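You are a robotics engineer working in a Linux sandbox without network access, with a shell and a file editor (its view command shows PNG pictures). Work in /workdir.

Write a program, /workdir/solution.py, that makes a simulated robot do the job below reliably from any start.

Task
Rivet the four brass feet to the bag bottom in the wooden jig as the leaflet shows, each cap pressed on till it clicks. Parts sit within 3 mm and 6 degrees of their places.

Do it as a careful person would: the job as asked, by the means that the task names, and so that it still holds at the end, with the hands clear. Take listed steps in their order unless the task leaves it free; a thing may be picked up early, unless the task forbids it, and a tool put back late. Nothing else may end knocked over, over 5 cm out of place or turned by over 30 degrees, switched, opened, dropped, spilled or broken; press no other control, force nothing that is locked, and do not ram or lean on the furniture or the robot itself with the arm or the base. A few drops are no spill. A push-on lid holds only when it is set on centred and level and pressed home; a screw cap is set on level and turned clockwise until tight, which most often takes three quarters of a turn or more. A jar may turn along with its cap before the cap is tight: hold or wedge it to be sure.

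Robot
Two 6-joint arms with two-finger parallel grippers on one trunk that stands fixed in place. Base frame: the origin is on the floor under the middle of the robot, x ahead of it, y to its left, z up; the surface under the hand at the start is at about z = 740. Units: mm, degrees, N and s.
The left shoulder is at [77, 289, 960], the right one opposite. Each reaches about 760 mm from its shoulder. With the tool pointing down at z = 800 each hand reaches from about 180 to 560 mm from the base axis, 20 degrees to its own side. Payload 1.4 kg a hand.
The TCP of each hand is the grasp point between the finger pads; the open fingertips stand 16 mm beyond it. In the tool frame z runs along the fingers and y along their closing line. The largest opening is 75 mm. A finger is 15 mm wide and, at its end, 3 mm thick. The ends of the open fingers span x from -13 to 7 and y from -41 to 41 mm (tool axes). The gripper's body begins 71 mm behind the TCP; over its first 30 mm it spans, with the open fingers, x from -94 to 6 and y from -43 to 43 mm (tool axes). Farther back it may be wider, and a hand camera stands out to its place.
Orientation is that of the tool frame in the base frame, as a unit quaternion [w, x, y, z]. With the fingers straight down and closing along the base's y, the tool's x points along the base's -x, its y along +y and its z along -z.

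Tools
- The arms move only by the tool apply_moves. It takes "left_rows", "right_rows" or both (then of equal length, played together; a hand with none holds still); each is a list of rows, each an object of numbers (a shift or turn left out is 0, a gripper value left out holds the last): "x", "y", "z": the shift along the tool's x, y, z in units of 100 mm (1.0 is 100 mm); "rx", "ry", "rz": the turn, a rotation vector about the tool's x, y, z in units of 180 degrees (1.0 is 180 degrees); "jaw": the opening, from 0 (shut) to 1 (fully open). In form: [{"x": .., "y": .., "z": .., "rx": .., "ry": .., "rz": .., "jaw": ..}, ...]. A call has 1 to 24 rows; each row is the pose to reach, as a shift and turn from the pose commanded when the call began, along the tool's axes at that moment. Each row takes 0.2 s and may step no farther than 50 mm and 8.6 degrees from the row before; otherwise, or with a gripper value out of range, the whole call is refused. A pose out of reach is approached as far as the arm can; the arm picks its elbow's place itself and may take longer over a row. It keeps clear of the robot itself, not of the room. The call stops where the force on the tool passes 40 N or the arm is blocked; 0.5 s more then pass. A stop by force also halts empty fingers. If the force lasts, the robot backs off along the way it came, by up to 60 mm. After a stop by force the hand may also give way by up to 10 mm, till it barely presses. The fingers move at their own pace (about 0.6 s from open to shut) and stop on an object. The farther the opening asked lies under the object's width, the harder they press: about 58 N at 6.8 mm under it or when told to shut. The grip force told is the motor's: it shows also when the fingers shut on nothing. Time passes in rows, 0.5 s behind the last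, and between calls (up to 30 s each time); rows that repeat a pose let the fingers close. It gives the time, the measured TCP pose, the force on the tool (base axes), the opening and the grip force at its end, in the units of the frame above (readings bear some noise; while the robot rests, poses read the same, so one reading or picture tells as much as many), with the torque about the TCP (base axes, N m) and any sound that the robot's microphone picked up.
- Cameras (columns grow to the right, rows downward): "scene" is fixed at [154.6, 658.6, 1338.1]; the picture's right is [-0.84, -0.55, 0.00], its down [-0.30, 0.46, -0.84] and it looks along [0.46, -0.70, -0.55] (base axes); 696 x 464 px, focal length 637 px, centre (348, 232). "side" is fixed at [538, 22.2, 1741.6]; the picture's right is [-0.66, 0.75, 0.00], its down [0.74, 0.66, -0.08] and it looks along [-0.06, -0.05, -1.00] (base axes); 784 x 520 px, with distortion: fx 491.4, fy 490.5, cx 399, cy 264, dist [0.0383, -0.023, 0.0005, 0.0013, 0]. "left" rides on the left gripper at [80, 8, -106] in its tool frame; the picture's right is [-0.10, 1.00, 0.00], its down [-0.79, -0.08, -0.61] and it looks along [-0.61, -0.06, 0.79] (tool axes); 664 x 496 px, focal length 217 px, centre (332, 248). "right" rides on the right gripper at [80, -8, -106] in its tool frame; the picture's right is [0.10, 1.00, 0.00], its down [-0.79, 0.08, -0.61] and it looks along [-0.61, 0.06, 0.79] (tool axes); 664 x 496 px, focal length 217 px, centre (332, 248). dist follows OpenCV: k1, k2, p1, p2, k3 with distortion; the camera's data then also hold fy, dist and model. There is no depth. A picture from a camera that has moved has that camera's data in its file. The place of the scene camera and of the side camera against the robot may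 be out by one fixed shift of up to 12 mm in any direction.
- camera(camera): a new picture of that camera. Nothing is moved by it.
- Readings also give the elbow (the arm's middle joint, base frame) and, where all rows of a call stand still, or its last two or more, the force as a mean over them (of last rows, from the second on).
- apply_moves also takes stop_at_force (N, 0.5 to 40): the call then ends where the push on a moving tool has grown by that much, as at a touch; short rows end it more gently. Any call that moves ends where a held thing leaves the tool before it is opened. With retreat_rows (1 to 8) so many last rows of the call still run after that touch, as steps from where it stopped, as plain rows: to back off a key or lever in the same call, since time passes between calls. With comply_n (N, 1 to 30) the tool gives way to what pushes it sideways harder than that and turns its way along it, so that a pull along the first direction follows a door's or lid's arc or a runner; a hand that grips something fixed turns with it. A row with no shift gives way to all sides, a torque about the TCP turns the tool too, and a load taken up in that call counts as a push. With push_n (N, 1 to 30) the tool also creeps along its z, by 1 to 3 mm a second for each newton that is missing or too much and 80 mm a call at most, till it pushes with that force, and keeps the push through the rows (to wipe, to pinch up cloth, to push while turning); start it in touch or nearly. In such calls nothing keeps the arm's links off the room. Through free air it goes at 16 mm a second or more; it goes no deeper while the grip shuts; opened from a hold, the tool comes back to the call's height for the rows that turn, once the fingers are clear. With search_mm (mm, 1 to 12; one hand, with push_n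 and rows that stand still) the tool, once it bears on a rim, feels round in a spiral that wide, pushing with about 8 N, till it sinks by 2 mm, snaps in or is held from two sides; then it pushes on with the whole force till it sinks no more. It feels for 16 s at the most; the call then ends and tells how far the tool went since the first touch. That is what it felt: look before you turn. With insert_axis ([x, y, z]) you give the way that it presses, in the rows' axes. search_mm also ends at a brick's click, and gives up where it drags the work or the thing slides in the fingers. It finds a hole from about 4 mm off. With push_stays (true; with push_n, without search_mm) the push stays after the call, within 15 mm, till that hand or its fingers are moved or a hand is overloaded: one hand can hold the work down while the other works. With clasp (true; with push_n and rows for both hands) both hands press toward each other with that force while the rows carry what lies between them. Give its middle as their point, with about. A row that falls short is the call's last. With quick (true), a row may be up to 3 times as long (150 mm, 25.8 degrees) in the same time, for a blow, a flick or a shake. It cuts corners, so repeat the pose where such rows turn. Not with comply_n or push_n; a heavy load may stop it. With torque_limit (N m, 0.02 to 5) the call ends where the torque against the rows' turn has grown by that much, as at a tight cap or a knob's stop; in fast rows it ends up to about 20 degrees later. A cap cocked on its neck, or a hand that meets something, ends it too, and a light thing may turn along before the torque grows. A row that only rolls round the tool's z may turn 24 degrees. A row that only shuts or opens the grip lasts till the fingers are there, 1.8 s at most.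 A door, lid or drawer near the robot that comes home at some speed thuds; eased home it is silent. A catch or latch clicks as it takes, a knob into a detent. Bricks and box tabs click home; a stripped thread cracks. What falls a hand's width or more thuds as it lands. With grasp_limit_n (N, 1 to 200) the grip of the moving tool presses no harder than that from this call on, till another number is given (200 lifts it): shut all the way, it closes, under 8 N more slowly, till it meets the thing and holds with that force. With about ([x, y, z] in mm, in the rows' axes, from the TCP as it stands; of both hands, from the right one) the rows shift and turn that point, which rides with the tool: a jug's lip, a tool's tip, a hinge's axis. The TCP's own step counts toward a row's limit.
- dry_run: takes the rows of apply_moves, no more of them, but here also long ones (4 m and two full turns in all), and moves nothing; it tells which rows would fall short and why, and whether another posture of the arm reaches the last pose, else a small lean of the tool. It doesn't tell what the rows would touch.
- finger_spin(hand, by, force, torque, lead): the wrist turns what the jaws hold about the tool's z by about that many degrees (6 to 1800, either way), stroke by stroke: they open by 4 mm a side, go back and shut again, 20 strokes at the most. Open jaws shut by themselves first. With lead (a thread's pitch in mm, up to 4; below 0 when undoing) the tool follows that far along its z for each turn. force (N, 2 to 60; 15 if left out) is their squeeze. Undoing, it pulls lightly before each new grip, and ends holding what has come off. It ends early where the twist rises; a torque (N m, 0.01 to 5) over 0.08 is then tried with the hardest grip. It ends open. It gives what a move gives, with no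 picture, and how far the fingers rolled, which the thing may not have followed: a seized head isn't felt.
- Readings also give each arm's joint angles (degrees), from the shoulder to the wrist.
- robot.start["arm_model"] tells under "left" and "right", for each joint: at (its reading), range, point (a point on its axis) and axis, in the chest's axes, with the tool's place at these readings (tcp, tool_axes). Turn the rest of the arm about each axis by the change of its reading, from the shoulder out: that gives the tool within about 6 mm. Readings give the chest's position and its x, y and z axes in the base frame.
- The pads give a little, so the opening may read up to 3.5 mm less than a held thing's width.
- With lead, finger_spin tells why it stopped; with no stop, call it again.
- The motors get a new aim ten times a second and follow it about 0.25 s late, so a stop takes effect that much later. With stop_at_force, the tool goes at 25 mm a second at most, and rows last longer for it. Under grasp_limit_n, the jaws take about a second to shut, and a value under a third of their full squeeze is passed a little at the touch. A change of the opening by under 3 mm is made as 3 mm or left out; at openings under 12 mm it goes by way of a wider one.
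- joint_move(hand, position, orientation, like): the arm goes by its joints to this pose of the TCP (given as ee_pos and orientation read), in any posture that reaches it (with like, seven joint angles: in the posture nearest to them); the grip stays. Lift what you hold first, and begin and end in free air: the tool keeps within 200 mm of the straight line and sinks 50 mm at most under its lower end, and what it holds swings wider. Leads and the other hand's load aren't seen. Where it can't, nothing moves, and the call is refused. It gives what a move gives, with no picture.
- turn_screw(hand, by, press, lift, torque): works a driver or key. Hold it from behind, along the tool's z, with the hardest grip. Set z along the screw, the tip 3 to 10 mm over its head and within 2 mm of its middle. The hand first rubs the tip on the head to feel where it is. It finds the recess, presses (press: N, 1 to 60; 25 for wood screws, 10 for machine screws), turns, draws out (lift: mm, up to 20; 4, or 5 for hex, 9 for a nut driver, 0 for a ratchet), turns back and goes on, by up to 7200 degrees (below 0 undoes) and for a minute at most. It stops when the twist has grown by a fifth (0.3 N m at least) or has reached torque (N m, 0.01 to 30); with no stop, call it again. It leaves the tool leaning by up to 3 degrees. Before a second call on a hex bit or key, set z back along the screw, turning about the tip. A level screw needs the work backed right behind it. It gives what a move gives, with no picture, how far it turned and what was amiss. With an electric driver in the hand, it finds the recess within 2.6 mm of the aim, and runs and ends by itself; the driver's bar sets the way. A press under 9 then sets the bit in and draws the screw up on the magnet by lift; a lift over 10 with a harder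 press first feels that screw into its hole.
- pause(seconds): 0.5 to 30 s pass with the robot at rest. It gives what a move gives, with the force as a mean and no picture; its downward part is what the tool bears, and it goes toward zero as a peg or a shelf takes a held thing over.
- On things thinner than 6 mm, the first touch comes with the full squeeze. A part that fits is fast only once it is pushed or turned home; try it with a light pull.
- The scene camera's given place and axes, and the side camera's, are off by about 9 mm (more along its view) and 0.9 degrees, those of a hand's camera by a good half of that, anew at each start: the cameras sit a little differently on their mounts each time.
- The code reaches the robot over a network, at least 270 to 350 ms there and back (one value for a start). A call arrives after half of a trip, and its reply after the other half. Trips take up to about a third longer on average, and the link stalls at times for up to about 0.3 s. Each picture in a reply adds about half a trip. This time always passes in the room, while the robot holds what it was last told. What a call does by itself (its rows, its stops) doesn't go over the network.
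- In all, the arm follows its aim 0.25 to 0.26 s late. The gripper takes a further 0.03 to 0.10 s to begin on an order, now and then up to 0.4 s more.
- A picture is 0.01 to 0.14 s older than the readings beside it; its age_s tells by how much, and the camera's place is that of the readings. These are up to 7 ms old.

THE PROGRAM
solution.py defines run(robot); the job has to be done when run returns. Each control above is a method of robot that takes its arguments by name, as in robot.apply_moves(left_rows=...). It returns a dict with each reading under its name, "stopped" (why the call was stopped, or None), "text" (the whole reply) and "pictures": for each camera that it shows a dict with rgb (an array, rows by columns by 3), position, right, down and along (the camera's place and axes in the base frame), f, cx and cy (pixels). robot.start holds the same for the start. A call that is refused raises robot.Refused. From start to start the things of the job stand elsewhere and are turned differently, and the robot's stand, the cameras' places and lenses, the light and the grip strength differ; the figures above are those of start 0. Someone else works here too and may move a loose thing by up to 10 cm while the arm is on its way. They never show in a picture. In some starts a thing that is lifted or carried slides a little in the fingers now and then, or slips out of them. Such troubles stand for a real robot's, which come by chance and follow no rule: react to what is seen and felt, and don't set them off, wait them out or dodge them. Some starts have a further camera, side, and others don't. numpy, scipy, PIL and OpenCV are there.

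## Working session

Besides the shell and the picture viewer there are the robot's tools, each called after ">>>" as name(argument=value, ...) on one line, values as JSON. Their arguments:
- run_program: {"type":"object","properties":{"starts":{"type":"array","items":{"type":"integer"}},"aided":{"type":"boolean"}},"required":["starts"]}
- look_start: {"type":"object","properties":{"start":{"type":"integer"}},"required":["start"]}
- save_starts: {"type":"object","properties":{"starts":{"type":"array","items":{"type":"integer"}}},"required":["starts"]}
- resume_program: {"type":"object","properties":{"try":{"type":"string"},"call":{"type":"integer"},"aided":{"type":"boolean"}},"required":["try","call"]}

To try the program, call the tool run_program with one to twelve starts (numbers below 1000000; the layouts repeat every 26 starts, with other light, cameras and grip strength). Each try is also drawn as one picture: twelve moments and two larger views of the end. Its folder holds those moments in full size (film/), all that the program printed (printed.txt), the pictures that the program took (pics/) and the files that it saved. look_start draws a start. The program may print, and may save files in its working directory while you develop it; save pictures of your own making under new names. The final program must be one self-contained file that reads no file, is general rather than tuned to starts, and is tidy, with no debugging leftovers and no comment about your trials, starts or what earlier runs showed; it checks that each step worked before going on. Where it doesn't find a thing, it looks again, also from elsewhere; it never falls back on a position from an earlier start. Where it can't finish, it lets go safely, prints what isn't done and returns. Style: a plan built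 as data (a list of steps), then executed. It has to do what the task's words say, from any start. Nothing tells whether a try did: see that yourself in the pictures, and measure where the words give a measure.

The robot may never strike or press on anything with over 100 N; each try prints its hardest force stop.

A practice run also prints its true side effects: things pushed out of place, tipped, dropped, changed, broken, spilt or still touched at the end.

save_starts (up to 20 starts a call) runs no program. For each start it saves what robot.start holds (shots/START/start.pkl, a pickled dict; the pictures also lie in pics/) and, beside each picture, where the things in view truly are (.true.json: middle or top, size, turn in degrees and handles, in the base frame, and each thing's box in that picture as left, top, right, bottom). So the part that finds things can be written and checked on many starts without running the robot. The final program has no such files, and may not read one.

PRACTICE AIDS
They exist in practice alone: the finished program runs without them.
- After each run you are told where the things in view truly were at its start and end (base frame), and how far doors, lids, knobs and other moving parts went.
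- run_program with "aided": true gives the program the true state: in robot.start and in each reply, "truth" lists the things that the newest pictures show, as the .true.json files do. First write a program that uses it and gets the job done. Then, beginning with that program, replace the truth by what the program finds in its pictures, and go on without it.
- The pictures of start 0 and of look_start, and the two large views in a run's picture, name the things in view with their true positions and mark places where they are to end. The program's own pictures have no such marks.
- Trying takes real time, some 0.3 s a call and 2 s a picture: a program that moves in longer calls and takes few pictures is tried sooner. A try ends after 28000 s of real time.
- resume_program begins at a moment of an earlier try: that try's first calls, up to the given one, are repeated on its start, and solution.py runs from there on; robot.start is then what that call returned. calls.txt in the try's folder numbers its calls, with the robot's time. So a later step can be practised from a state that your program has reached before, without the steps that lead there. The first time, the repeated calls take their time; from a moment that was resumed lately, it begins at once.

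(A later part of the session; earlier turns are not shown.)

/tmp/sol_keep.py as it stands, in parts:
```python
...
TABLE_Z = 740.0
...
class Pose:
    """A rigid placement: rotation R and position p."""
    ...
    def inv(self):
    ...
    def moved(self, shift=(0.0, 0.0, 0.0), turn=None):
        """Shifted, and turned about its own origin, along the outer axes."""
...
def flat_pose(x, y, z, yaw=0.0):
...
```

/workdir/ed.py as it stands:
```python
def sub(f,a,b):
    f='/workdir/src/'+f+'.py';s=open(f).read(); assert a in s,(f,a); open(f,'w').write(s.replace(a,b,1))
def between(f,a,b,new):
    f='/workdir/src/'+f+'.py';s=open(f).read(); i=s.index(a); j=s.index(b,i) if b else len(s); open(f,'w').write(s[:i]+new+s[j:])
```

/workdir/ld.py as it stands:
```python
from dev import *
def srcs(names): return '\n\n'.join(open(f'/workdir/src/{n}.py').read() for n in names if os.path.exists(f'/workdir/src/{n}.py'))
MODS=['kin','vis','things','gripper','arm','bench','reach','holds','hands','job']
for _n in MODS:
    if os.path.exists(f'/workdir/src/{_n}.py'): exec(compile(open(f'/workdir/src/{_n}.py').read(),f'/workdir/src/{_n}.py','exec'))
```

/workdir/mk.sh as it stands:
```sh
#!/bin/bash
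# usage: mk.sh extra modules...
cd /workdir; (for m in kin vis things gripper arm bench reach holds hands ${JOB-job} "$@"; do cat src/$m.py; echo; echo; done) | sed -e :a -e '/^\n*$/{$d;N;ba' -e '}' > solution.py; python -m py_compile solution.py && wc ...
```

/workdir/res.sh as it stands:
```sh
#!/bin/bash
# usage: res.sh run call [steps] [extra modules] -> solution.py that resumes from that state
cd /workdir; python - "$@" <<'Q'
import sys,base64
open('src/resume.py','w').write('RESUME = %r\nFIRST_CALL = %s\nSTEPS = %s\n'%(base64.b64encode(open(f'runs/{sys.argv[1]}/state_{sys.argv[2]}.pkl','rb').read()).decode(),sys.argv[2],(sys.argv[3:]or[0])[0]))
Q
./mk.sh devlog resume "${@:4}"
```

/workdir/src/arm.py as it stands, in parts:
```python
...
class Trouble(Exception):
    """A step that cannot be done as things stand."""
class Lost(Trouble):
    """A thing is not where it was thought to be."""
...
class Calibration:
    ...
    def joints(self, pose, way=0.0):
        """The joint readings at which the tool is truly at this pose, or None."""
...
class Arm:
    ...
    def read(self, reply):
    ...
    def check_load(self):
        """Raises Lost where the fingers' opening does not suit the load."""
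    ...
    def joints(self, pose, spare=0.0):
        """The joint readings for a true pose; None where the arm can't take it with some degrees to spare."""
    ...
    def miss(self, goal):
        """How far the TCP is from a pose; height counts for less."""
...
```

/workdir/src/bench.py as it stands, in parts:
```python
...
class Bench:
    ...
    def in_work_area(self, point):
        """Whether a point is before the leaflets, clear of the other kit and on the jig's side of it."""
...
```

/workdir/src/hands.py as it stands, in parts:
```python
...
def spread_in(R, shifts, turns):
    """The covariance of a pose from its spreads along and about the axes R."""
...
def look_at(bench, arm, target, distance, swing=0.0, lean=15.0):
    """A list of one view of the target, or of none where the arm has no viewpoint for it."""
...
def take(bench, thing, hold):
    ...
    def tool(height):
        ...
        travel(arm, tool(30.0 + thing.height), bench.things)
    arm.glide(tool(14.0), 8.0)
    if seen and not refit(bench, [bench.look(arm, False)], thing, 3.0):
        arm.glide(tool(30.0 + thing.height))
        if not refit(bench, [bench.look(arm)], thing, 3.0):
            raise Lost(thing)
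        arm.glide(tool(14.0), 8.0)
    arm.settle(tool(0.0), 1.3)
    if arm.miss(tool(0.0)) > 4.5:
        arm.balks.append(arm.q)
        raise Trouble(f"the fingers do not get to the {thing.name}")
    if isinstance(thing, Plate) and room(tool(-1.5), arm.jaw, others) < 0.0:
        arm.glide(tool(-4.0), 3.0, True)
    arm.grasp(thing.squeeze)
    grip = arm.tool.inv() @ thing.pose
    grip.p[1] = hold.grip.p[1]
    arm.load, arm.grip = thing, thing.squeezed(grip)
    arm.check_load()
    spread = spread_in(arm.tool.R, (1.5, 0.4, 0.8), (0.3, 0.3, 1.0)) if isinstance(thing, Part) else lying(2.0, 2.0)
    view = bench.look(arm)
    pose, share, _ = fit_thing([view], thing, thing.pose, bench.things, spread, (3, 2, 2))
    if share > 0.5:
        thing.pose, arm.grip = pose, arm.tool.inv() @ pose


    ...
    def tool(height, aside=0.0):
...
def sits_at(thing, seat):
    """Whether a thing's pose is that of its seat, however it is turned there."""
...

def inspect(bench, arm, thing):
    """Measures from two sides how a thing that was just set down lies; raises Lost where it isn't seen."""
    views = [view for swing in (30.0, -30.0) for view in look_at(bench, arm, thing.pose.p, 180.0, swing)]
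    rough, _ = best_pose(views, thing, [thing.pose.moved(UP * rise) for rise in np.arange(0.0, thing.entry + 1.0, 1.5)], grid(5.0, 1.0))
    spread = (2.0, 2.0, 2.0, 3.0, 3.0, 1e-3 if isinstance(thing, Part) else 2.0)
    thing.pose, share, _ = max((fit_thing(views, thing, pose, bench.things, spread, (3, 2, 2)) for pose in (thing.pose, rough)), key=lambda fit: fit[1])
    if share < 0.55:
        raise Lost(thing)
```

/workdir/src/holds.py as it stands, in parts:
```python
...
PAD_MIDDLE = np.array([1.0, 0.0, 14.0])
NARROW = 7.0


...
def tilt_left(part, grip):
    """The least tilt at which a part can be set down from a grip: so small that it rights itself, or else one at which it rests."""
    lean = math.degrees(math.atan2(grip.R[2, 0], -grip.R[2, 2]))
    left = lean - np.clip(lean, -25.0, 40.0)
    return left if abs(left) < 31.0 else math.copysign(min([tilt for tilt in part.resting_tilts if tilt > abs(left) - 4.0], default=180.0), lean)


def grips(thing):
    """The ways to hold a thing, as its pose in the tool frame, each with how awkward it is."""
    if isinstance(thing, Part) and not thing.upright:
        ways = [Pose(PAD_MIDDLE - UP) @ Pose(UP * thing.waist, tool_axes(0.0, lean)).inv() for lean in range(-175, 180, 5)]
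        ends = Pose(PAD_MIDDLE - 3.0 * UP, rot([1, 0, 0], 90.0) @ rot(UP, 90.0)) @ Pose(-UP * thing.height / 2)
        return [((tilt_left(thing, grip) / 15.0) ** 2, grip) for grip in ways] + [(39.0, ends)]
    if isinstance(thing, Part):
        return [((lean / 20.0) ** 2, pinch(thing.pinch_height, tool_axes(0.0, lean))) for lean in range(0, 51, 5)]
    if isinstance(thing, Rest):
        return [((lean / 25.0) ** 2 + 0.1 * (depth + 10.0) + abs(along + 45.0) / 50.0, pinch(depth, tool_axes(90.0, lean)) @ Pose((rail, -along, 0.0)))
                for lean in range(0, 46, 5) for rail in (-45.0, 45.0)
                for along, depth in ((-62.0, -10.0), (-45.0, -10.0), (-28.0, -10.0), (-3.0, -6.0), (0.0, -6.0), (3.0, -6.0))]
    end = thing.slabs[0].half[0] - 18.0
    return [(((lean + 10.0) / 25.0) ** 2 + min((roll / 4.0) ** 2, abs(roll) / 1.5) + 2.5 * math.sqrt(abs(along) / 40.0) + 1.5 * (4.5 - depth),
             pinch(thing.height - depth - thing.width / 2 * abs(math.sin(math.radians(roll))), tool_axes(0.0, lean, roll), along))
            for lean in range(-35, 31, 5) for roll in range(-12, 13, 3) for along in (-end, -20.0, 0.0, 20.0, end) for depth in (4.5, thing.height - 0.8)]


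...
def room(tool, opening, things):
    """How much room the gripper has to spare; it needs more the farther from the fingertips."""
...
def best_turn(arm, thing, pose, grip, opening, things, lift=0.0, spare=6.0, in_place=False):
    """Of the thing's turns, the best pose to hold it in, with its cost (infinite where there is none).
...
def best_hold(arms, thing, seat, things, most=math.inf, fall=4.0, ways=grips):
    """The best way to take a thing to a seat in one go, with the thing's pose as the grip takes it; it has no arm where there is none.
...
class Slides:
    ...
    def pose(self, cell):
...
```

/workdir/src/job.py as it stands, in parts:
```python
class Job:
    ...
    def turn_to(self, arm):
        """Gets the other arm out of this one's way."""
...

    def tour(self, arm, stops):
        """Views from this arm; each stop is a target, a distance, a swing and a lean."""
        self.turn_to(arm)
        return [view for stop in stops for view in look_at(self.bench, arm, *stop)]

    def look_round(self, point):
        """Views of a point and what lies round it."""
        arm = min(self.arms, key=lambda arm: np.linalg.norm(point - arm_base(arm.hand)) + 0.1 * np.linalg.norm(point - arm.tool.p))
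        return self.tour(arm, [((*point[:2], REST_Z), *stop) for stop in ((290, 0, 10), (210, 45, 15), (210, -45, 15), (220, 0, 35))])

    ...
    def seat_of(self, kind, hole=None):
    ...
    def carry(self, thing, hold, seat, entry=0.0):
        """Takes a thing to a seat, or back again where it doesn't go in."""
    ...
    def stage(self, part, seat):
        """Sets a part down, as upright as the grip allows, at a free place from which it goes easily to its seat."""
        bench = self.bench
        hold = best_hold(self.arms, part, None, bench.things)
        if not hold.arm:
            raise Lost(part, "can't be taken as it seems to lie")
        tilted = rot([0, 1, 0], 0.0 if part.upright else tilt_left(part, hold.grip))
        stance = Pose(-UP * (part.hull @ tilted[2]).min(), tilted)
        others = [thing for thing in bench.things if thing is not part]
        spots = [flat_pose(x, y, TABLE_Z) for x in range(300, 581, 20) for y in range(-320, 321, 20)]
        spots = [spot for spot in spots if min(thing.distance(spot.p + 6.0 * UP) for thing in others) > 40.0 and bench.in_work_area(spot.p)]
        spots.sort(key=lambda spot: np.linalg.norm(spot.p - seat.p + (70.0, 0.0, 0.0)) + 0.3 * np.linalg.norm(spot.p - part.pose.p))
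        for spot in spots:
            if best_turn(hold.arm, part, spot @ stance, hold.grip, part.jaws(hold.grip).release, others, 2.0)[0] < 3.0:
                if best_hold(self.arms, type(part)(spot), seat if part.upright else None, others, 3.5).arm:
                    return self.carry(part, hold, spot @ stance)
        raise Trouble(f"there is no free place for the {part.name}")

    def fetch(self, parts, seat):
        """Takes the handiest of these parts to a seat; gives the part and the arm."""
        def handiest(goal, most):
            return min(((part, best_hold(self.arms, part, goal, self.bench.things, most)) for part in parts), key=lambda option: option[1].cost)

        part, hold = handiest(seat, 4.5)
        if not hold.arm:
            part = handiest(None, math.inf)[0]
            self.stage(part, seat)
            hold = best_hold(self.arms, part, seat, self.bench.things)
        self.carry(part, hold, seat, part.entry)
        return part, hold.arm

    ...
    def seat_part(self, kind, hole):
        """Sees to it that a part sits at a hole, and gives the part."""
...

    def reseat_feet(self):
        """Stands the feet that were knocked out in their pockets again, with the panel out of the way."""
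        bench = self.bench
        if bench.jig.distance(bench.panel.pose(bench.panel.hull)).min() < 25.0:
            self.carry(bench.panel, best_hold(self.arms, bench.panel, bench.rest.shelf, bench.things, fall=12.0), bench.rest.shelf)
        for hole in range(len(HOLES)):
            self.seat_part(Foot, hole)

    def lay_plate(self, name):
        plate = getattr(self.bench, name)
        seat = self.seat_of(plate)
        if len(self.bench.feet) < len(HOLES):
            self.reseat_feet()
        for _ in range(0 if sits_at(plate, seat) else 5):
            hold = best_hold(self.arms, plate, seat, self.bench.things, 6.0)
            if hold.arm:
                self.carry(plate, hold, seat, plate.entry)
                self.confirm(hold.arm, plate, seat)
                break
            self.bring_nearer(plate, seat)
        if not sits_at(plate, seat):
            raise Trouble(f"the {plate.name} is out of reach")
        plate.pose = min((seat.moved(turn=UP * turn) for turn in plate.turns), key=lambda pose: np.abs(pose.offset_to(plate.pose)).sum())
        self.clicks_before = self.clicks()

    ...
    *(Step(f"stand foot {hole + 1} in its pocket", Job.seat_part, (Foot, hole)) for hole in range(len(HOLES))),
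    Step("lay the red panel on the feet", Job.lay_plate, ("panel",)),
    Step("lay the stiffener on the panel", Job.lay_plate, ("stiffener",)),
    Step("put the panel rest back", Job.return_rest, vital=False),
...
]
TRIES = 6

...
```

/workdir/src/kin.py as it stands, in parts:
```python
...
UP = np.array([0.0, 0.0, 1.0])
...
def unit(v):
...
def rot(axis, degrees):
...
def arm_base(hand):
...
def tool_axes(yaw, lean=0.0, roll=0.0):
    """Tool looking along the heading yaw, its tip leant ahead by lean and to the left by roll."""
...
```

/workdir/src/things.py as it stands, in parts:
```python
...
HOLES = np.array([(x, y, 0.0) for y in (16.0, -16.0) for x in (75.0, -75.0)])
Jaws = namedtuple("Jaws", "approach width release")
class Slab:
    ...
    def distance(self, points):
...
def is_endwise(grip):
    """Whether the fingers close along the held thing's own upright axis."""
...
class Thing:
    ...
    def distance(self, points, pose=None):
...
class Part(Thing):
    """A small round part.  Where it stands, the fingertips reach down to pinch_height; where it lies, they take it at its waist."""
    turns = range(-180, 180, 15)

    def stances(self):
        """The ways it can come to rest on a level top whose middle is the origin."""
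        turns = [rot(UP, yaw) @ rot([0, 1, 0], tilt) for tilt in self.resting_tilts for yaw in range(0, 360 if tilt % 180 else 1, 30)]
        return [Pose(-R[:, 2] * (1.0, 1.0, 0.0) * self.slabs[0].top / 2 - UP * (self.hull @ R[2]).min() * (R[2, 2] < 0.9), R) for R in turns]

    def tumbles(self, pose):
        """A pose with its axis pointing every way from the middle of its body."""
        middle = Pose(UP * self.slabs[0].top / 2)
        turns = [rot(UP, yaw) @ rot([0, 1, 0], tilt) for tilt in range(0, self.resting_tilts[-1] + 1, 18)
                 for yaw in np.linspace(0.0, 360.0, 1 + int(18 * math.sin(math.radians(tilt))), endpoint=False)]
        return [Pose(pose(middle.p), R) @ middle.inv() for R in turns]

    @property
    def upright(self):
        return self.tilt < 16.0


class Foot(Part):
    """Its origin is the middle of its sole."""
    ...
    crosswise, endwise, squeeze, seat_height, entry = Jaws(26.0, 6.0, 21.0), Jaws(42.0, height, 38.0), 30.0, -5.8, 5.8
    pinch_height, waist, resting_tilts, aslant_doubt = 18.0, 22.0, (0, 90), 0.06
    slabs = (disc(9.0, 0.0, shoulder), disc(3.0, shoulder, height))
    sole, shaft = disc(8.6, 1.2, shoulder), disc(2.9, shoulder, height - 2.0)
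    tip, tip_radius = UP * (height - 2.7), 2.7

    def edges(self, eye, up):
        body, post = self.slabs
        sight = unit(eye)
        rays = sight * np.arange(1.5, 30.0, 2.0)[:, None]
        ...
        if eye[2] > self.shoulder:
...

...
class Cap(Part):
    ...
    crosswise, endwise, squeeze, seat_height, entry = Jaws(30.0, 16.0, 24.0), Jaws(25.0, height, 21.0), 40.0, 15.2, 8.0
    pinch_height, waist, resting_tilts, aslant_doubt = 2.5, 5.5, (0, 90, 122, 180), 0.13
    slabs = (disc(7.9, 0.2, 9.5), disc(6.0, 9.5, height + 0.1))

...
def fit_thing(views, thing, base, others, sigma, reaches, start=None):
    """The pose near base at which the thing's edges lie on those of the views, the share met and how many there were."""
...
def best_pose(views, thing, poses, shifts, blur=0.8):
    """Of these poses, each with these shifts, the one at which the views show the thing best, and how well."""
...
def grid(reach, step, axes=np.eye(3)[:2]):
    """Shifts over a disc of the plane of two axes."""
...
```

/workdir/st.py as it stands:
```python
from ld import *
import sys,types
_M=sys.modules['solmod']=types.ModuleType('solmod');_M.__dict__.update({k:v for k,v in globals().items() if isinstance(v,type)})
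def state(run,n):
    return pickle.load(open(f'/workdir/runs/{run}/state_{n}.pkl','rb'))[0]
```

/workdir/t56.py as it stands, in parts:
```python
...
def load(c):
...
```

```bash
cd /workdir; cat > /tmp/e.py <<'E'
exec(open('ed.py').read())
sub('things','''"""A small round part.  Where it stands, the fingertips reach down to pinch_height; where it lies, they take it at its waist."""''',
 '''"""A small round part.  Where it stands, the fingertips reach down to pinch_height; where it lies, they take it at a waist.

    Each waist is a height on its axis and the leans against that axis at which the fingers fit there."""''')
sub('things','''    pinch_height, waist, resting_tilts, aslant_doubt = 18.0, 22.0, (0, 90), 0.06
''','''    pinch_height, resting_tilts, aslant_doubt = 18.0, (0, 90), 0.06
    waists, bodywise = ((8.5, range(-175, 180, 5)), (22.5, range(0, 91, 5))), Jaws(32.0, 18.0, 28.0)
''')
sub('things','''    tip, tip_radius = UP * (height - 2.7), 2.7
''','''    tip, tip_radius = UP * (height - 2.7), 2.7

    def jaws(self, grip):
        return self.bodywise if not is_endwise(grip) and grip.inv()(PAD_MIDDLE)[2] < self.shoulder else super().jaws(grip)
''')
sub('things','''    pinch_height, waist, resting_tilts, aslant_doubt = 2.5, 5.5, (0, 90, 122, 180), 0.13
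''','''    pinch_height, resting_tilts, aslant_doubt = 2.5, (0, 90, 122, 180), 0.13
    waists = ((5.5, range(-175, 180, 5)),)
''')
sub('holds','''Pose(UP * thing.waist, tool_axes(0.0, lean)).inv() for lean in range(-175, 180, 5)]''','''Pose(UP * waist, tool_axes(0.0, lean)).inv() for waist, leans in thing.waists for lean in leans]''')
sub('hands','''    if arm.miss(tool(0.0)) > 4.5:
        arm.balks.append(arm.q)
''','''    arm.balks.append(arm.q)
    if arm.miss(tool(0.0)) > 4.5:
''')
sub('hands','''    arm.check_load()
    spread = spread_in(arm.tool.R''','''    arm.check_load()
    arm.balks.pop()
    spread = spread_in(arm.tool.R''')
between('job','''        tilted = rot([0, 1, 0], 0.0 if part.upright''','''    def fetch(''','''        tilt = 0.0 if part.upright else tilt_left(part, hold.grip)
        tilted = rot([0, 1, 0], tilt)
        stance = Pose(-UP * (part.hull @ tilted[2]).min(), tilted)
        others = [thing for thing in bench.things if thing is not part]
        spots = [flat_pose(x, y, TABLE_Z) for x in range(300, 581, 20) for y in range(-320, 321, 20)]
        spots = [spot for spot in spots if min(thing.distance(spot.p + 6.0 * UP) for thing in others) > 40.0 and bench.in_work_area(spot.p)]
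        spots.sort(key=lambda spot: np.linalg.norm(spot.p - seat.p + (70.0, 0.0, 0.0)) + 0.3 * np.linalg.norm(spot.p - part.pose.p))
        for most, stride in ((3.5, 1), (12.0, 3), (math.inf, 5)):
            for spot in spots[::stride]:
                cost, turned = best_turn(hold.arm, part, spot @ stance, hold.grip, part.jaws(hold.grip).release, others, 2.0)
                if cost < 3.0 and best_hold(self.arms, type(part)(spot if abs(tilt) < SELF_RIGHTING else turned), seat if part.upright else None, others, most).arm:
                    return self.carry(part, hold, turned)
        raise Trouble(f"there is no free place for the {part.name}")

''')
sub('holds','''left if abs(left) < 31.0 else''','''left if abs(left) < SELF_RIGHTING else''')
sub('holds','''NARROW = 7.0
''','''NARROW, SELF_RIGHTING = 7.0, 31.0
''')
between('hands','def inspect(','','''def from_two_sides(bench, arm, point):
    return [view for swing in (30.0, -30.0) for view in look_at(bench, arm, point, 180.0, swing)]


def measure(bench, views, thing):
    """Measures how a thing that was set down lies; tells whether it is seen there."""
    rough, _ = best_pose(views, thing, [thing.pose.moved(UP * rise) for rise in np.arange(0.0, thing.entry + 1.0, 1.5)], grid(5.0, 1.0))
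    spread = (2.0, 2.0, 2.0, 3.0, 3.0, 1e-3 if isinstance(thing, Part) else 2.0)
    thing.pose, share, _ = max((fit_thing(views, thing, pose, bench.things, spread, (3, 2, 2)) for pose in (thing.pose, rough)), key=lambda fit: fit[1])
    return share >= 0.55


def inspect(bench, arm, thing):
    if not measure(bench, from_two_sides(bench, arm, thing.pose.p), thing):
        raise Lost(thing)
''')
E
python /tmp/e.py; grep -n "^HOLES" src/*.py; ./mk.sh devlog; ls runs/039_start3[026]/state* | tr '\n' ' '; grep -h "CONFIRMED foot" runs/03[59]_start*/log.txt | awk '{print $NF}' | sort -n | awk '{a[NR]=$1}END{print NR,a[int(NR/2)],a[int(NR*.9)],a[NR]}'; grep -n "CONFIRMED" runs/039_start30/log.txt | head -8
```

```text
src/things.py:4:HOLES = np.array([(x, y, 0.0) for y in (16.0, -16.0) for x in (75.0, -75.0)])
2309 solution.py
runs/039_start30/state_0.pkl runs/039_start30/state_1040.pkl runs/039_start30/state_1083.pkl runs/039_start30/state_1092.pkl runs/039_start30/state_1235.pkl runs/039_start30/state_1259.pkl runs/039_start30/state_1266.pkl runs/039_start30/state_1318.pkl runs/039_start30/state_1331.pkl runs/039_start30/state_134.pkl runs/039_start30/state_1344.pkl runs/039_start30/state_1357.pkl runs/039_start30/state_1370.pkl runs/039_start30/state_1383.pkl runs/039_start30/state_158.pkl runs/039_start30/state_175.pkl runs/039_start30/state_234.pkl runs/039_start30/state_261.pkl runs/039_start30/state_3.pkl runs/039_start30/state_317.pkl runs/039_start30/state_36.pkl runs/039_start30/state_360.pkl runs/039_start30/state_425.pkl runs/039_start30/state_449.pkl runs/039_start30/state_463.pkl runs/039_start30/state_486.pkl runs/039_start30/state_505.pkl runs/039_start30/state_530.pkl runs/039_start30/state_59.pkl runs/039_start30/state_592.pkl runs/039_start30/state_639.pkl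 runs/039_start30/state_687.pkl runs/039_start30/state_774.pkl runs/039_start30/state_78.pkl runs/039_start30/state_888.pkl runs/039_start30/state_911.pkl runs/039_start30/state_958.pkl runs/039_start32/state_0.pkl runs/039_start32/state_111.pkl runs/039_start32/state_122.pkl runs/039_start32/state_170.pkl runs/039_start32/state_218.pkl runs/039_start32/state_3.pkl runs/039_start32/state_306.pkl runs/039_start32/state_36.pkl runs/039_start32/state_59.pkl runs/039_start32/state_82.pkl runs/039_start32/state_99.pkl runs/039_start36/state_0.pkl runs/039_start36/state_151.pkl runs/039_start36/state_174.pkl runs/039_start36/state_200.pkl runs/039_start36/state_223.pkl runs/039_start36/state_3.pkl runs/039_start36/state_36.pkl runs/039_start36/state_53.pkl runs/039_start36/state_64.pkl 64 0.4 0.6 0.8
110: CONFIRMED foot [-0.26 -0.59 -0.25] tilt 0.4
222: CONFIRMED foot [-0.62 -0.39  0.  ] tilt 0.3
263: CONFIRMED foot [-0.31 -0.    0.07] tilt 0.2
375: CONFIRMED foot [-0.39 -0.8  -0.33] tilt 0.6
513: CONFIRMED red panel [1.02 0.5  2.05] tilt 1.6
734: CONFIRMED stiffener [1.65 1.33 1.98] tilt 1.8
792: CONFIRMED cap [-0.09 -0.09  1.48] tilt 0.3
1793: CONFIRMED cap [-0.08  0.13 -0.19] tilt 0.3
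```

```bash
cd /workdir; cat > /tmp/e.py <<'E'
exec(open('ed.py').read())
between('job','    def reseat_feet(self):','''        for _ in range(0 if sits_at(plate, seat) else 5):''','''    def check_feet(self):
        """Sees that all feet stand in their pockets, after standing there again those that were knocked out."""
        bench = self.bench
        feet = [self.seat_part(Foot, hole) for hole in range(len(HOLES))]
        for pair in (feet[0::2], feet[1::2]):
            middle = (pair[0].pose.p + pair[1].pose.p) / 2
            arm = self.nearest_arm(middle)
            self.turn_to(arm)
            views = from_two_sides(bench, arm, middle)
            for foot in pair:
                seat = foot.pose
                if not (measure(bench, views, foot) and sits_at(foot, seat)):
                    raise Lost(foot)
                foot.pose = seat

    def lay_panel(self):
        bench, panel = self.bench, self.bench.panel
        in_the_way = bench.jig.distance(panel.pose(panel.hull)).min() < 25.0
        if in_the_way and len(bench.feet) < len(HOLES):
            self.carry(panel, best_hold(self.arms, panel, bench.rest.shelf, bench.things, fall=12.0), bench.rest.shelf)
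            in_the_way = False
        if not in_the_way:
            self.check_feet()
        self.lay_plate(panel)

    def lay_stiffener(self):
        self.lay_plate(self.bench.stiffener)

    def lay_plate(self, plate):
        seat = self.seat_of(plate)
''')
sub('job','''        arm = min(self.arms, key=lambda arm: np.linalg.norm(point - arm_base(arm.hand)) + 0.1 * np.linalg.norm(point - arm.tool.p))
        return self.tour(arm, [((*point''','''        return self.tour(self.nearest_arm(point), [((*point''')
sub('job','''    def tour(self, arm, stops):''','''    def nearest_arm(self, point):
        return min(self.arms, key=lambda arm: np.linalg.norm(point - arm_base(arm.hand)) + 0.1 * np.linalg.norm(point - arm.tool.p))

    def tour(self, arm, stops):''')
sub('job','Job.lay_plate, ("panel",))','Job.lay_panel)')
sub('job','Job.lay_plate, ("stiffener",))','Job.lay_stiffener)')
sub('job','TRIES = 6','TRIES = 8')
E
python /tmp/e.py; ./mk.sh devlog; cat > t77.py <<'E'
from st import *
import time
def P(p,ax):
    ax=unit(ax); v=np.cross(UP,ax); return Pose(p,rot(v,math.degrees(math.acos(ax[2]))))
for run,n,p,ax in (('039_start32',99,(437,-78.5,758.6),(0.16,-0.99,0)),('039_start36',53,(414,-60.7,746.3),(.83,-.22,.51)),('039_start36',151,(386,-47,749),(.65,.76,0)),('039_start40',36,(438,-78.6,749),(.71,-.7,0)),('039_start40',36,(557.8,162.5,749),(.99,-.13,0))):
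    job=state(run,n); b=job.bench; f=Foot(P(p,ax)); b.feet.append(f); t=time.time()
    h=best_hold(job.arms,f,None,b.things)
    print(run,h.cost,h.arm and (h.arm.hand,h.arm.joints(h.pose@h.grip.inv()).round(),f.jaws(h.grip),tilt_left(f,h.grip)),round(time.time()-t,1))
    job.carry=lambda part,hold,seat:print('   to',seat.p,seat.R[:,2].round(2),round(time.time()-t,1))
    if h.arm: job.stage(f,job.seat_of(Foot))
E
OMP_NUM_THREADS=1 python t77.py
```

```text
2328 solution.py
039_start32 inf None 2.4
039_start36 4.672852559617142 ('right', array([ 32.,  39., 105.,  16.,  87.,  44.]), Jaws(approach=32.0, width=18.0, release=28.0), np.float64(30.0)) 0.6
   to [380.  -40.  744.5] [0.35 0.35 0.87] 1.6
039_start36 3.9884724634558286 ('left', array([31., 56., 83., 41., 65., 79.]), Jaws(approach=32.0, width=18.0, release=28.0), np.float64(25.0)) 0.6
   to [380.  -40.  743.8] [ 0.3  -0.3   0.91] 1.6
039_start40 4.89858925439718 ('right', array([  23.,   57.,   73.,   62.,   53., -114.]), Jaws(approach=32.0, width=18.0, release=28.0), np.float64(-25.0)) 0.5
   to [440.  -80.  743.8] [-0.3   0.3   0.91] 1.4
039_start40 36.316496981148624 ('left', array([12., 53., 79., 21., 84.,  7.]), Jaws(approach=32.0, width=18.0, release=28.0), 90.0) 0.6
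   to [400. -60. 749.] [ 0.71 -0.71  0.  ] 2.4
```

```bash
cd /workdir; cat > /tmp/e.py <<'E'
exec(open('ed.py').read())
between('holds','        ways = [Pose(PAD_MIDDLE - UP)','        ends = ','''        ways = [(shallowness, Pose(point) @ Pose(UP * waist, tool_axes(0.0, lean)).inv()) for waist, leans in thing.waists for lean in leans
                for shallowness, point in ((0.0, PAD_MIDDLE - UP), (40.0, PAD_MIDDLE + 1.3 * UP))]
''')
sub('holds','''[((tilt_left(thing, grip) / 15.0) ** 2, grip) for grip in ways] + [(39.0, ends)]''','''[(shallowness + (tilt_left(thing, grip) / 15.0) ** 2, grip) for shallowness, grip in ways] + [(39.0, ends)]''')
sub('hands','''    if isinstance(thing, Plate) and room(tool(-1.5)''','''    if (isinstance(thing, Plate) or thing.tilt > 45.0) and room(tool(-1.5)''')
E
python /tmp/e.py; ./mk.sh devlog; OMP_NUM_THREADS=1 python t77.py
```

```text
2329 solution.py
039_start32 80.171972718304 ('right', array([ 35.,  49.,  84.,  45.,  95., -61.]), Jaws(approach=32.0, width=18.0, release=28.0), -90.0) 3.6
   to [360. -20. 749.] [-0.71 -0.71  0.  ] 8.2
039_start36 4.672852559617142 ('right', array([ 32.,  39., 105.,  16.,  87.,  44.]), Jaws(approach=32.0, width=18.0, release=28.0), np.float64(30.0)) 0.6
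   to [380.  -40.  744.5] [0.35 0.35 0.87] 1.6
039_start36 3.9884724634558286 ('left', array([31., 56., 83., 41., 65., 79.]), Jaws(approach=32.0, width=18.0, release=28.0), np.float64(25.0)) 0.6
   to [380.  -40.  743.8] [ 0.3  -0.3   0.91] 1.6
039_start40 4.89858925439718 ('right', array([  23.,   57.,   73.,   62.,   53., -114.]), Jaws(approach=32.0, width=18.0, release=28.0), np.float64(-25.0)) 0.5
   to [440.  -80.  743.8] [-0.3   0.3   0.91] 1.4
039_start40 36.316496981148624 ('left', array([12., 53., 79., 21., 84.,  7.]), Jaws(approach=32.0, width=18.0, release=28.0), 90.0) 0.6
   to [400. -60. 749.] [ 0.71 -0.71  0.  ] 2.4
```

```bash
cd /workdir; ./res.sh 039_start32 99 1
```

```text
2334 solution.py
```

>>> resume_program(try="039_start32", call=99, aided=true)

```text
start 32: the program ran to its end; ended at 368 s after 85 calls; force stops 0; side effects: none; picture: runs/040_start32/film.png
truly, at the start (base frame, mm): red bottom panel middle [561.0, -23.0, 755.0], turned -94.0 degrees; bottom stiffener middle [648.0, -29.0, 756.0], turned -94.0 degrees; brass bag foot middle [350.0, -58.0, 754.0], turned 25.0 degrees; brass bag foot middle [488.0, 161.0, 754.0], turned -57.0 degrees; brass bag foot middle [329.0, -14.0, 754.0], turned -153.0 degrees; brass bag foot middle [578.0, 170.0, 754.0], turned 93.0 degrees; rivet cap middle [362.0, 113.0, 746.0], turned -143.0 degrees; rivet cap middle [473.0, -213.0, 746.0], turned 78.0 degrees; rivet cap middle [395.0, -162.0, 746.0], turned 125.0 degrees; rivet cap middle [434.0, -260.0, 746.0], turned 0.0 degrees; black cord lock plunger middle [460.0, 337.0, 763.0], turned -90.0 degrees; teal cord lock plunger middle [520.0, 337.0, 763.0], turned -90.0 degrees; cord lock spring middle [460.0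, 393.0, 755.0], turned -90.0 degrees; panel rest middle [606.0, -26.0, 747.0], turned -94.0 degrees; spring block middle [520.0, 365.0, 746.0], turned -90.0 degrees; red cord lock plunger middle [580.0, 337.0, 763.0], turned -90.0 degrees
truly, at the end (base frame, mm): red bottom panel middle [561.0, -23.0, 755.0], turned -94.0 degrees; bottom stiffener middle [648.0, -29.0, 756.0], turned -94.0 degrees; brass bag foot middle [476.0, -95.0, 764.0], turned 12.0 degrees; brass bag foot middle [444.0, -95.0, 764.0], turned 25.0 degrees; brass bag foot middle [476.0, 55.0, 764.0], turned -135.0 degrees; brass bag foot middle [578.0, 170.0, 754.0], turned 93.0 degrees; rivet cap middle [362.0, 113.0, 746.0], turned -143.0 degrees; rivet cap middle [473.0, -213.0, 746.0], turned 78.0 degrees; rivet cap middle [395.0, -162.0, 746.0], turned 125.0 degrees; rivet cap middle [434.0, -260.0, 746.0], turned 0.0 degrees; black cord lock plunger middle [460.0, 337.0, 763.0], turned -90.0 degrees; teal cord lock plunger middle [520.0, 337.0, 763.0], turned -90.0 degrees; cord lock spring middle [460.0, 393.0, 755.0], turned -90.0 degrees; spring block middle [520.0, 365.0, 746.0], turned -90.0 degrees; cord lock spring middle [520.0, 393.0, 755.0], turned -90.0 degrees; red cord lock plunger middle [580.0, 337.0, 763.0], turned -90.0 degrees
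All four feet are riveted.
calls 184 cpu 53
```

```bash
cd /workdir; ./res.sh 039_start36 53 1
```

```text
2334 solution.py
```

>>> resume_program(try="039_start36", call=53, aided=true)

```text
start 36: the program ran to its end; ended at 308 s after 89 calls; force stops 0; side effects: none; picture: runs/041_start36/film.png
truly, at the start (base frame, mm): red bottom panel middle [557.0, -22.0, 755.0], turned -82.0 degrees; bottom stiffener middle [643.0, -10.0, 756.0], turned -82.0 degrees; brass bag foot middle [551.0, 157.0, 754.0], turned 104.0 degrees; brass bag foot middle [529.0, 221.0, 754.0], turned 104.0 degrees; brass bag foot middle [326.0, -24.0, 754.0], turned -116.0 degrees; brass bag foot middle [574.0, 199.0, 754.0], turned -27.0 degrees; rivet cap middle [516.0, 129.0, 746.0], turned -102.0 degrees; rivet cap middle [636.0, -207.0, 746.0], turned 41.0 degrees; rivet cap middle [561.0, -202.0, 746.0], turned 91.0 degrees; rivet cap middle [502.0, -315.0, 746.0], turned 142.0 degrees; cord lock spring middle [460.0, 393.0, 755.0], turned -90.0 degrees; black cord lock plunger middle [460.0, 337.0, 763.0], turned -90.0 degrees; cord lock spring middle [520.0, 393.0, 755.0], turned -90.0 degrees; teal cord lock plunger middle [520.0, 337.0, 763.0], turned -90.0 degrees; spring block middle [520.0, 365.0, 746.0], turned -90.0 degrees; cord lock spring middle [580.0, 393.0, 755.0], turned -90.0 degrees
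truly, at the end (base frame, mm): red bottom panel middle [557.0, -22.0, 755.0], turned -82.0 degrees; bottom stiffener middle [643.0, -10.0, 756.0], turned -82.0 degrees; brass bag foot middle [551.0, 157.0, 754.0], turned 104.0 degrees; brass bag foot middle [529.0, 221.0, 754.0], turned 104.0 degrees; brass bag foot middle [476.0, -95.0, 764.0], turned -152.0 degrees; brass bag foot middle [574.0, 199.0, 754.0], turned -27.0 degrees; rivet cap middle [516.0, 129.0, 746.0], turned -102.0 degrees; rivet cap middle [636.0, -207.0, 746.0], turned 41.0 degrees; rivet cap middle [561.0, -202.0, 746.0], turned 91.0 degrees; rivet cap middle [502.0, -315.0, 746.0], turned 142.0 degrees; black cord lock plunger middle [460.0, 337.0, 763.0], turned -90.0 degrees; teal cord lock plunger middle [520.0, 337.0, 763.0], turned -90.0 degrees; cord lock spring middle [460.0, 393.0, 755.0], turned -90.0 degrees; spring block middle [520.0, 365.0, 746.0], turned -90.0 degrees; cord lock spring middle [520.0, 393.0, 755.0], turned -90.0 degrees; red cord lock plunger middle [580.0, 337.0, 763.0], turned -90.0 degrees
All four feet are riveted.
calls 142 cpu 58
```

```bash
cd /workdir; ./res.sh 039_start30 234 1
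```

```text
2334 solution.py
```

>>> resume_program(try="039_start30", call=234, aided=true)

```text
start 30: the program ran to its end; ended at 1170 s after 311 calls; force stops 0; side effects: none; picture: runs/042_start30/film.png
truly, at the start (base frame, mm): red bottom panel middle [554.0, 69.0, 755.0], turned -89.0 degrees; bottom stiffener middle [641.0, 70.0, 756.0], turned -89.0 degrees; brass bag foot middle [473.0, 234.0, 754.0], turned 170.0 degrees; brass bag foot middle [516.0, 353.0, 754.0], turned 114.0 degrees; brass bag foot middle [459.0, 282.0, 754.0], turned 96.0 degrees; brass bag foot middle [578.0, 252.0, 754.0], turned 105.0 degrees; rivet cap middle [605.0, -72.0, 746.0], turned -73.0 degrees; rivet cap middle [377.0, 42.0, 746.0], turned -159.0 degrees; rivet cap middle [378.0, -46.0, 746.0], turned -171.0 degrees; rivet cap middle [574.0, -119.0, 746.0], turned 102.0 degrees; black cord lock plunger middle [460.0, 437.0, 763.0], turned -90.0 degrees; teal cord lock plunger middle [520.0, 437.0, 763.0], turned -90.0 degrees; panel rest middle [599.0, 70.0, 747.0], turned -89.0 degrees; cord lock spring middle [460.0, 493.0, 755.0], turned -90.0 degrees; red cord lock plunger middle [580.0, 437.0, 763.0], turned -90.0 degrees; spring block middle [520.0, 465.0, 746.0], turned -90.0 degrees
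truly, at the end (base frame, mm): red bottom panel middle [460.0, 81.0, 768.0], turned -90.0 degrees; bottom stiffener middle [641.0, 70.0, 756.0], turned -89.0 degrees; brass bag foot middle [477.0, 146.0, 759.0], turned -179.0 degrees; brass bag foot middle [444.0, 5.0, 764.0], turned 78.0 degrees; brass bag foot middle [476.0, 5.0, 764.0], turned 64.0 degrees; brass bag foot middle [444.0, 155.0, 764.0], turned 34.0 degrees; rivet cap middle [605.0, -72.0, 746.0], turned -73.0 degrees; rivet cap middle [377.0, 42.0, 746.0], turned -159.0 degrees; rivet cap middle [378.0, -46.0, 746.0], turned -171.0 degrees; rivet cap middle [574.0, -119.0, 746.0], turned 102.0 degrees; black cord lock plunger middle [460.0, 437.0, 763.0], turned -90.0 degrees; panel rest middle [599.0, 70.0, 747.0], turned -89.0 degrees; teal cord lock plunger middle [520.0, 437.0, 763.0], turned -90.0 degrees; spring block middle [520.0, 465.0, 746.0], turned -90.0 degrees; red cord lock plunger middle [580.0, 437.0, 763.0], turned -90.0 degrees
lay the red panel on the feet: the red panel is not where it was
lay the red panel on the feet: the red panel is not where it was
lay the red panel on the feet: the red panel is not where it was
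lay the red panel on the feet: the red panel is not where it was
lay the red panel on the feet: the red panel is not where it was
lay the red panel on the feet: the red panel is not where it was
lay the red panel on the feet: the red panel is not where it was
lay the red panel on the feet: the red panel is not where it was
Not done: lay the red panel on the feet
calls 545 cpu 178
```

```bash
cd /workdir; for r in 040_start32 041_start36 042_start30; do echo $r; grep "TAKE\|PUT\|grasp\|stray\|RECOVER\|CONFIRMED\|Trace" runs/$r/log.txt | cut -c1-150; done
```

```text
040_start32
 stray (array([436.7, -78.6, 759.4]), array([ 0.18, -0.98, -0.03]), 92)
 TAKE right foot at [437. -79. 759.] cost 40.3 lean2 roll0 yaw100 grip [-7.5  0.  13. ] q [ 33.  53.  76.  53.  91. -64.]
  CALL #115 t228 F[-1.  0. -0.] w16.5 g29 {'grasp_limit_n': 30.0} [] [445.9, -98.5, 774.0]
 PUT foot at [360. -20. 749.]
 stray (array([360.9, -18.6, 749. ]), array([-0.69, -0.72,  0.  ]), 90)
 TAKE right foot at [361. -19. 749.] cost 1.3 lean50 roll0 yaw46 grip [-4.5  0.  19.5] q [ 41.  34. 140. -42.  90.  -0.]
  CALL #140 t281 F[-1.  1. -0.] w16.5 g27 {'grasp_limit_n': 30.0} [] [362.4, -36.1, 749.8]
 PUT foot at [360.  -20.  742.3]
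 stray (array([360.3, -16.9, 740. ]), array([-0., -0.,  1.]), 0)
 TAKE right foot at [360. -17. 740.] cost 1.7 lean5 roll-0 yaw45 grip [ 2.8  0.  34.4] q [42. 50. 80. 47. 92.  1.]
  CALL #166 t340 F[2. 2. 0.] w4.5 g47 {'grasp_limit_n': 30.0} [] [371.0, -25.9, 774.7]
 PUT foot at [438.6 -84.8 750.2]
 CONFIRMED foot [-0.12  0.51 -0.3 ] tilt 0.1
041_start36
 stray (array([414. , -60.2, 746.7]), array([ 0.83, -0.24,  0.5 ]), 60)
 TAKE right foot at [414. -60. 747.] cost 36.8 lean30 roll9 yaw-16 grip [ 9.5  0.  13. ] q [ 40.  34. 118.  -1. 108.  52.]
  CALL #70 t150 F[0. 0. 1.] w16.8 g31 {'grasp_limit_n': 30.0} [] [403.2, -37.7, 768.9]
 PUT foot at [360. -40. 749.]
 stray (array([360.9, -43.1, 749. ]), array([0.73, 0.69, 0.  ]), 90)
 TAKE left foot at [361. -43. 749.] cost 2.9 lean-30 roll-0 yaw43 grip [ 8.4  0.  17.2] q [31. 60. 76. 52. 62. 72.]
  CALL #97 t211 F[-3.  0.  1.] w16.8 g31 {'grasp_limit_n': 30.0} [] [359.8, -17.7, 759.3]
 PUT foot at [380.  -40.  743.1]
 stray (array([381.4, -40.8, 740. ]), array([-0., -0.,  1.]), 0)
 TAKE right foot at [381. -41. 740.] cost 1.6 lean5 roll-0 yaw45 grip [ 2.8  0.  34.4] q [42. 47. 86. 40. 89.  1.]
  CALL #123 t278 F[ 1.  1. -0.] w5.2 g10 {'grasp_limit_n': 30.0} [] [366.3, -15.0, 773.1]
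  CALL #124 t279 F[0. 1. 1.] w4.6 g32 {'grasp_limit_n': 30.0} [] [366.1, -14.3, 772.9]
 PUT foot at [ 489.2 -110.2  750.2]
 CONFIRMED foot [ 0.12 -0.37  0.01] tilt 0.5
042_start30
 TAKE left red panel at [554.  67. 754.] cost 2.8 lean-15 roll0 yaw89 grip [ 0.5  0.  15.9] q [ 16.  69.  50.  57.  74. 105.]
  CALL #249 t525 F[ 2. -1. -0.] w59.5 g0 {'grasp_limit_n': 15.0} [] [552.5, 71.5, 769.0]
  CALL #250 t527 F[ 1. -0. -0.] w57.4 g17 {'grasp_limit_n': 15.0} [] [552.8, 71.9, 768.6]
 PUT red panel at [460.   80.9 764.3]
 RECOVER #289 Lost('the red panel is not where it was')
 TAKE left red panel at [461.  79. 773.] cost 1.6 lean-6 roll0 yaw-92 grip [ 1.   0.  14.5] q [ 35.  62.  56.  65.  93. -57.]
  CALL #306 t636 F[ 2. -2. -1.] w57.7 g4 {'grasp_limit_n': 15.0} [] [462.8, 75.3, 783.7]
  CALL #307 t637 F[0. 1. 1.] w57.4 g17 {'grasp_limit_n': 15.0} [] [462.3, 75.6, 783.4]
 PUT red panel at [460.   80.9 764.3]
 RECOVER #324 Lost('the red panel is not where it was')
 TAKE left red panel at [460.  81. 767.] cost 1.5 lean-1 roll0 yaw-91 grip [ 1.   0.  14.5] q [ 34.  58.  64.  58.  90. -58.]
  CALL #341 t713 F[-1.  1.  0.] w60.5 g0 {'grasp_limit_n': 15.0} [] [459.4, 79.6, 778.0]
  CALL #342 t714 F[1. 0. 0.] w57.4 g15 {'grasp_limit_n': 15.0} [] [459.4, 79.5, 778.1]
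 PUT red panel at [460.   80.9 764.3]
 RECOVER #358 Lost('the red panel is not where it was')
 TAKE left red panel at [460.  80. 767.] cost 1.5 lean-1 roll0 yaw-91 grip [ 1.   0.  14.5] q [ 34.  59.  63.  59.  90. -58.]
  CALL #375 t790 F[ 4. -2.  1.] w57.7 g5 {'grasp_limit_n': 15.0} [] [460.3, 77.1, 778.3]
  CALL #376 t791 F[-0. -0.  1.] w57.4 g17 {'grasp_limit_n': 15.0} [] [460.3, 77.4, 777.8]
 PUT red panel at [460.   80.9 764.3]
 RECOVER #394 Lost('the red panel is not where it was')
 TAKE left red panel at [460.  81. 767.] cost 1.5 lean-1 roll0 yaw-91 grip [ 1.   0.  14.5] q [ 34.  58.  64.  59.  90. -58.]
  CALL #412 t870 F[-3.  2. -0.] w59.8 g0 {'grasp_limit_n': 15.0} [] [461.6, 79.8, 777.1]
  CALL #413 t871 F[-2.  1.  0.] w57.4 g17 {'grasp_limit_n': 15.0} [] [461.9, 79.3, 778.6]
 PUT red panel at [460.   80.9 764.3]
 RECOVER #429 Lost('the red panel is not where it was')
 TAKE left red panel at [461.  82. 767.] cost 1.5 lean-1 roll0 yaw-91 grip [ 1.   0.  14.5] q [ 33.  59.  64.  59.  90. -58.]
  CALL #446 t946 F[-3.  2.  0.] w59.8 g0 {'grasp_limit_n': 15.0} [] [462.2, 79.4, 777.2]
  CALL #447 t947 F[-1.  0. -0.] w57.4 g16 {'grasp_limit_n': 15.0} [] [462.2, 79.6, 778.1]
 PUT red panel at [460.   80.9 764.3]
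 RECOVER #464 Lost('the red panel is not where it was')
 TAKE left red panel at [460.  81. 767.] cost 1.5 lean-1 roll1 yaw-91 grip [ 1.   0.  14.5] q [ 34.  58.  65.  58.  90. -58.]
  CALL #481 t1022 F[ 1. -0.  0.] w59.8 g0 {'grasp_limit_n': 15.0} [] [459.9, 78.4, 778.0]
  CALL #482 t1023 F[ 1. -0.  0.] w57.4 g16 {'grasp_limit_n': 15.0} [] [460.0, 78.8, 777.7]
 PUT red panel at [460.   80.9 764.3]
 RECOVER #498 Lost('the red panel is not where it was')
 TAKE left red panel at [459.  81. 767.] cost 1.5 lean-1 roll1 yaw-91 grip [ 1.   0.  14.5] q [ 34.  58.  65.  58.  90. -58.]
  CALL #515 t1098 F[ 1. -1. -0.] w59.8 g0 {'grasp_limit_n': 15.0} [] [460.8, 79.6, 777.8]
  CALL #516 t1100 F[-0. -0.  1.] w57.4 g17 {'grasp_limit_n': 15.0} [] [460.7, 79.2, 777.7]
 PUT red panel at [460.   80.9 764.3]
 RECOVER #532 Lost('the red panel is not where it was')
```

```bash
cd /workdir; sed -n 1,24p runs/042_start30/log.txt | cut -c1-200; python - <<'E'
import pickle
V=pickle.load(open('/workdir/runs/042_start30/views.pkl','rb'))
for v in V[:16]:
    t=v['truth']; t=t.get('things',t) if isinstance(t,dict) else t or []
    print(v['n'],[(*x['centre'],x.get('tilt')) for x in t if 'foot' in x['name']])
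E
cat mo.py
```

```text
== lay the red panel on the feet #234
 standing [([474.0, 5.0, 750.0], 0), ([442.0, 6.0, 750.0], 0), ([478.0, 155.0, 750.0], 0), ([446.0, 156.0, 750.0], 0)]
 standing [([474.0, 5.0, 750.0], 0), ([442.0, 6.0, 750.0], 0), ([478.0, 155.0, 750.0], 0), ([446.0, 156.0, 750.0], 0)]
 standing [([474.0, 5.0, 750.0], 0), ([442.0, 6.0, 750.0], 0), ([478.0, 155.0, 750.0], 0), ([446.0, 156.0, 750.0], 0)]
 standing [([474.0, 5.0, 750.0], 0), ([442.0, 6.0, 750.0], 0), ([478.0, 155.0, 750.0], 0), ([446.0, 156.0, 750.0], 0)]
   cam [ 0.18  0.1  -0.01  0.05 -0.01  0.02] share 0.97 n247
 look #236 anchored
   cam [ 0.27  0.09 -0.08  0.03 -0.03  0.  ] share 1.00 n99
 look #238 anchored
   cam [-0.05 -0.12  0.13 -0.04  0.02 -0.05] share 0.93 n255
 look #240 anchored
   cam [ 0.06 -0.16 -0.14 -0.    0.   -0.01] share 0.99 n91
 look #242 anchored
 TAKE left red panel at [554.  67. 754.] cost 2.8 lean-15 roll0 yaw89 grip [ 0.5  0.  15.9] q [ 16.  69.  50.  57.  74. 105.]
    cam [-0.57  0.51 -0.23  0.05  0.19 -0.02] share 1.00 n186
  look #245 anchored
    fit red panel [553.7  66.6 754. ] d[ 0.12 -0.62  0.    0.    0.   -0.04] share 0.75 n200
  glide #246 t521 F[-0. -0.  0.] w74.5 g0 to [553.8  71.2 783.2] err [ 0.26 -0.27 -0.    0.16 -0.02  0.02]
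  look #247 
    fit red panel [553.5  66.  754. ] d[-0.19 -0.54  0.    0.    0.   -0.15] share 0.72 n177
  glide #248 t524 F[-0.  0.  1.] w74.5 g0 to [553.6  70.6 769.2] err [-1.01 -0.02 -0.03 -0.05  0.03 -0.  ]
  CALL #249 t525 F[ 2. -1. -0.] w59.5 g0 {'grasp_limit_n': 15.0} [] [552.5, 71.5, 769.0]
  CALL #250 t527 F[ 1. -0. -0.] w57.4 g17 {'grasp_limit_n': 15.0} [] [552.8, 71.9, 768.6]
    cam [ 0.32  1.23 -0.12  0.06  0.08  0.06] share 0.97 n158
236 [(475.0, 152.0, 766.0, 28), (444.0, 5.0, 764.0, 0), (476.0, 5.0, 764.0, 0), (443.0, 154.0, 764.0, 0)]
238 [(475.0, 152.0, 766.0, 28), (444.0, 5.0, 764.0, 0), (476.0, 5.0, 764.0, 0), (443.0, 154.0, 764.0, 0)]
240 [(475.0, 152.0, 766.0, 28), (444.0, 5.0, 764.0, 0), (476.0, 5.0, 764.0, 0), (443.0, 154.0, 764.0, 0)]
242 [(475.0, 152.0, 766.0, 28), (444.0, 5.0, 764.0, 0), (476.0, 5.0, 764.0, 0), (443.0, 154.0, 764.0, 0)]
245 [(475.0, 152.0, 766.0, 28), (444.0, 5.0, 764.0, 0), (476.0, 5.0, 764.0, 0), (443.0, 154.0, 764.0, 0)]
247 [(475.0, 152.0, 766.0, 28), (444.0, 5.0, 764.0, 0), (476.0, 5.0, 764.0, 0), (443.0, 154.0, 764.0, 0)]
251 [(475.0, 152.0, 766.0, 28), (444.0, 5.0, 764.0, 0), (476.0, 5.0, 764.0, 0), (443.0, 154.0, 764.0, 0)]
253 [(475.0, 152.0, 766.0, 28), (444.0, 5.0, 764.0, 0), (476.0, 5.0, 764.0, 0), (443.0, 154.0, 764.0, 0)]
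255 [(475.0, 152.0, 766.0, 28), (444.0, 5.0, 764.0, 0), (476.0, 5.0, 764.0, 0), (443.0, 154.0, 764.0, 0)]
257 [(475.0, 152.0, 766.0, 28), (444.0, 5.0, 764.0, 0), (476.0, 5.0, 764.0, 0), (443.0, 154.0, 764.0, 0)]
262 [(476.0, 151.0, 766.0, 30), (444.0, 4.0, 765.0, 3), (476.0, 5.0, 764.0, 0), (444.0, 154.0, 765.0, 1)]
264 [(477.0, 152.0, 766.0, 26), (444.0, 5.0, 764.0, 0), (476.0, 5.0, 764.0, 0), (444.0, 154.0, 764.0, 0)]
270 [(478.0, 150.0, 766.0, 36), (445.0, 4.0, 765.0, 5), (477.0, 4.0, 765.0, 7), (444.0, 154.0, 765.0, 3)]
272 [(476.0, 153.0, 766.0, 28), (444.0, 4.0, 764.0, 0), (476.0, 5.0, 764.0, 0), (444.0, 155.0, 764.0, 0)]
276 [(477.0, 152.0, 766.0, 30), (444.0, 4.0, 764.0, 1), (476.0, 5.0, 764.0, 0), (444.0, 154.0, 764.0, 1)]
278 [(476.0, 153.0, 766.0, 28), (444.0, 4.0, 764.0, 0), (476.0, 5.0, 764.0, 0), (444.0, 154.0, 764.0, 0)]
import sys,cv2,numpy as np
from common import mont,lab
# usage: mo.py run ncol scale box(x0,y0,x1,y1 in 2x px | all) n1 n2 ...
run,nc,sc,box=sys.argv[1],int(sys.argv[2]),float(sys.argv[3]),sys.argv[4]
ims=[]
for n in sys.argv[5:]:
    r=run
    if ':' in n: r,n=n.split(':');r=run.split('_')[0]+'_start'+r
    im=cv2.imread(f'/workdir/runs/{r}/o_{int(n):03d}.jpg')
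    if box!='all': b=list(map(int,box.split(',')));im=im[b[1]:b[3],b[0]:b[2]]
    ims.append(lab(cv2.resize(im,None,fx=sc,fy=sc,interpolation=cv2.INTER_AREA if sc<1 else cv2.INTER_CUBIC),n))
cv2.imwrite('/workdir/v/m.png',mont(ims,nc))
```

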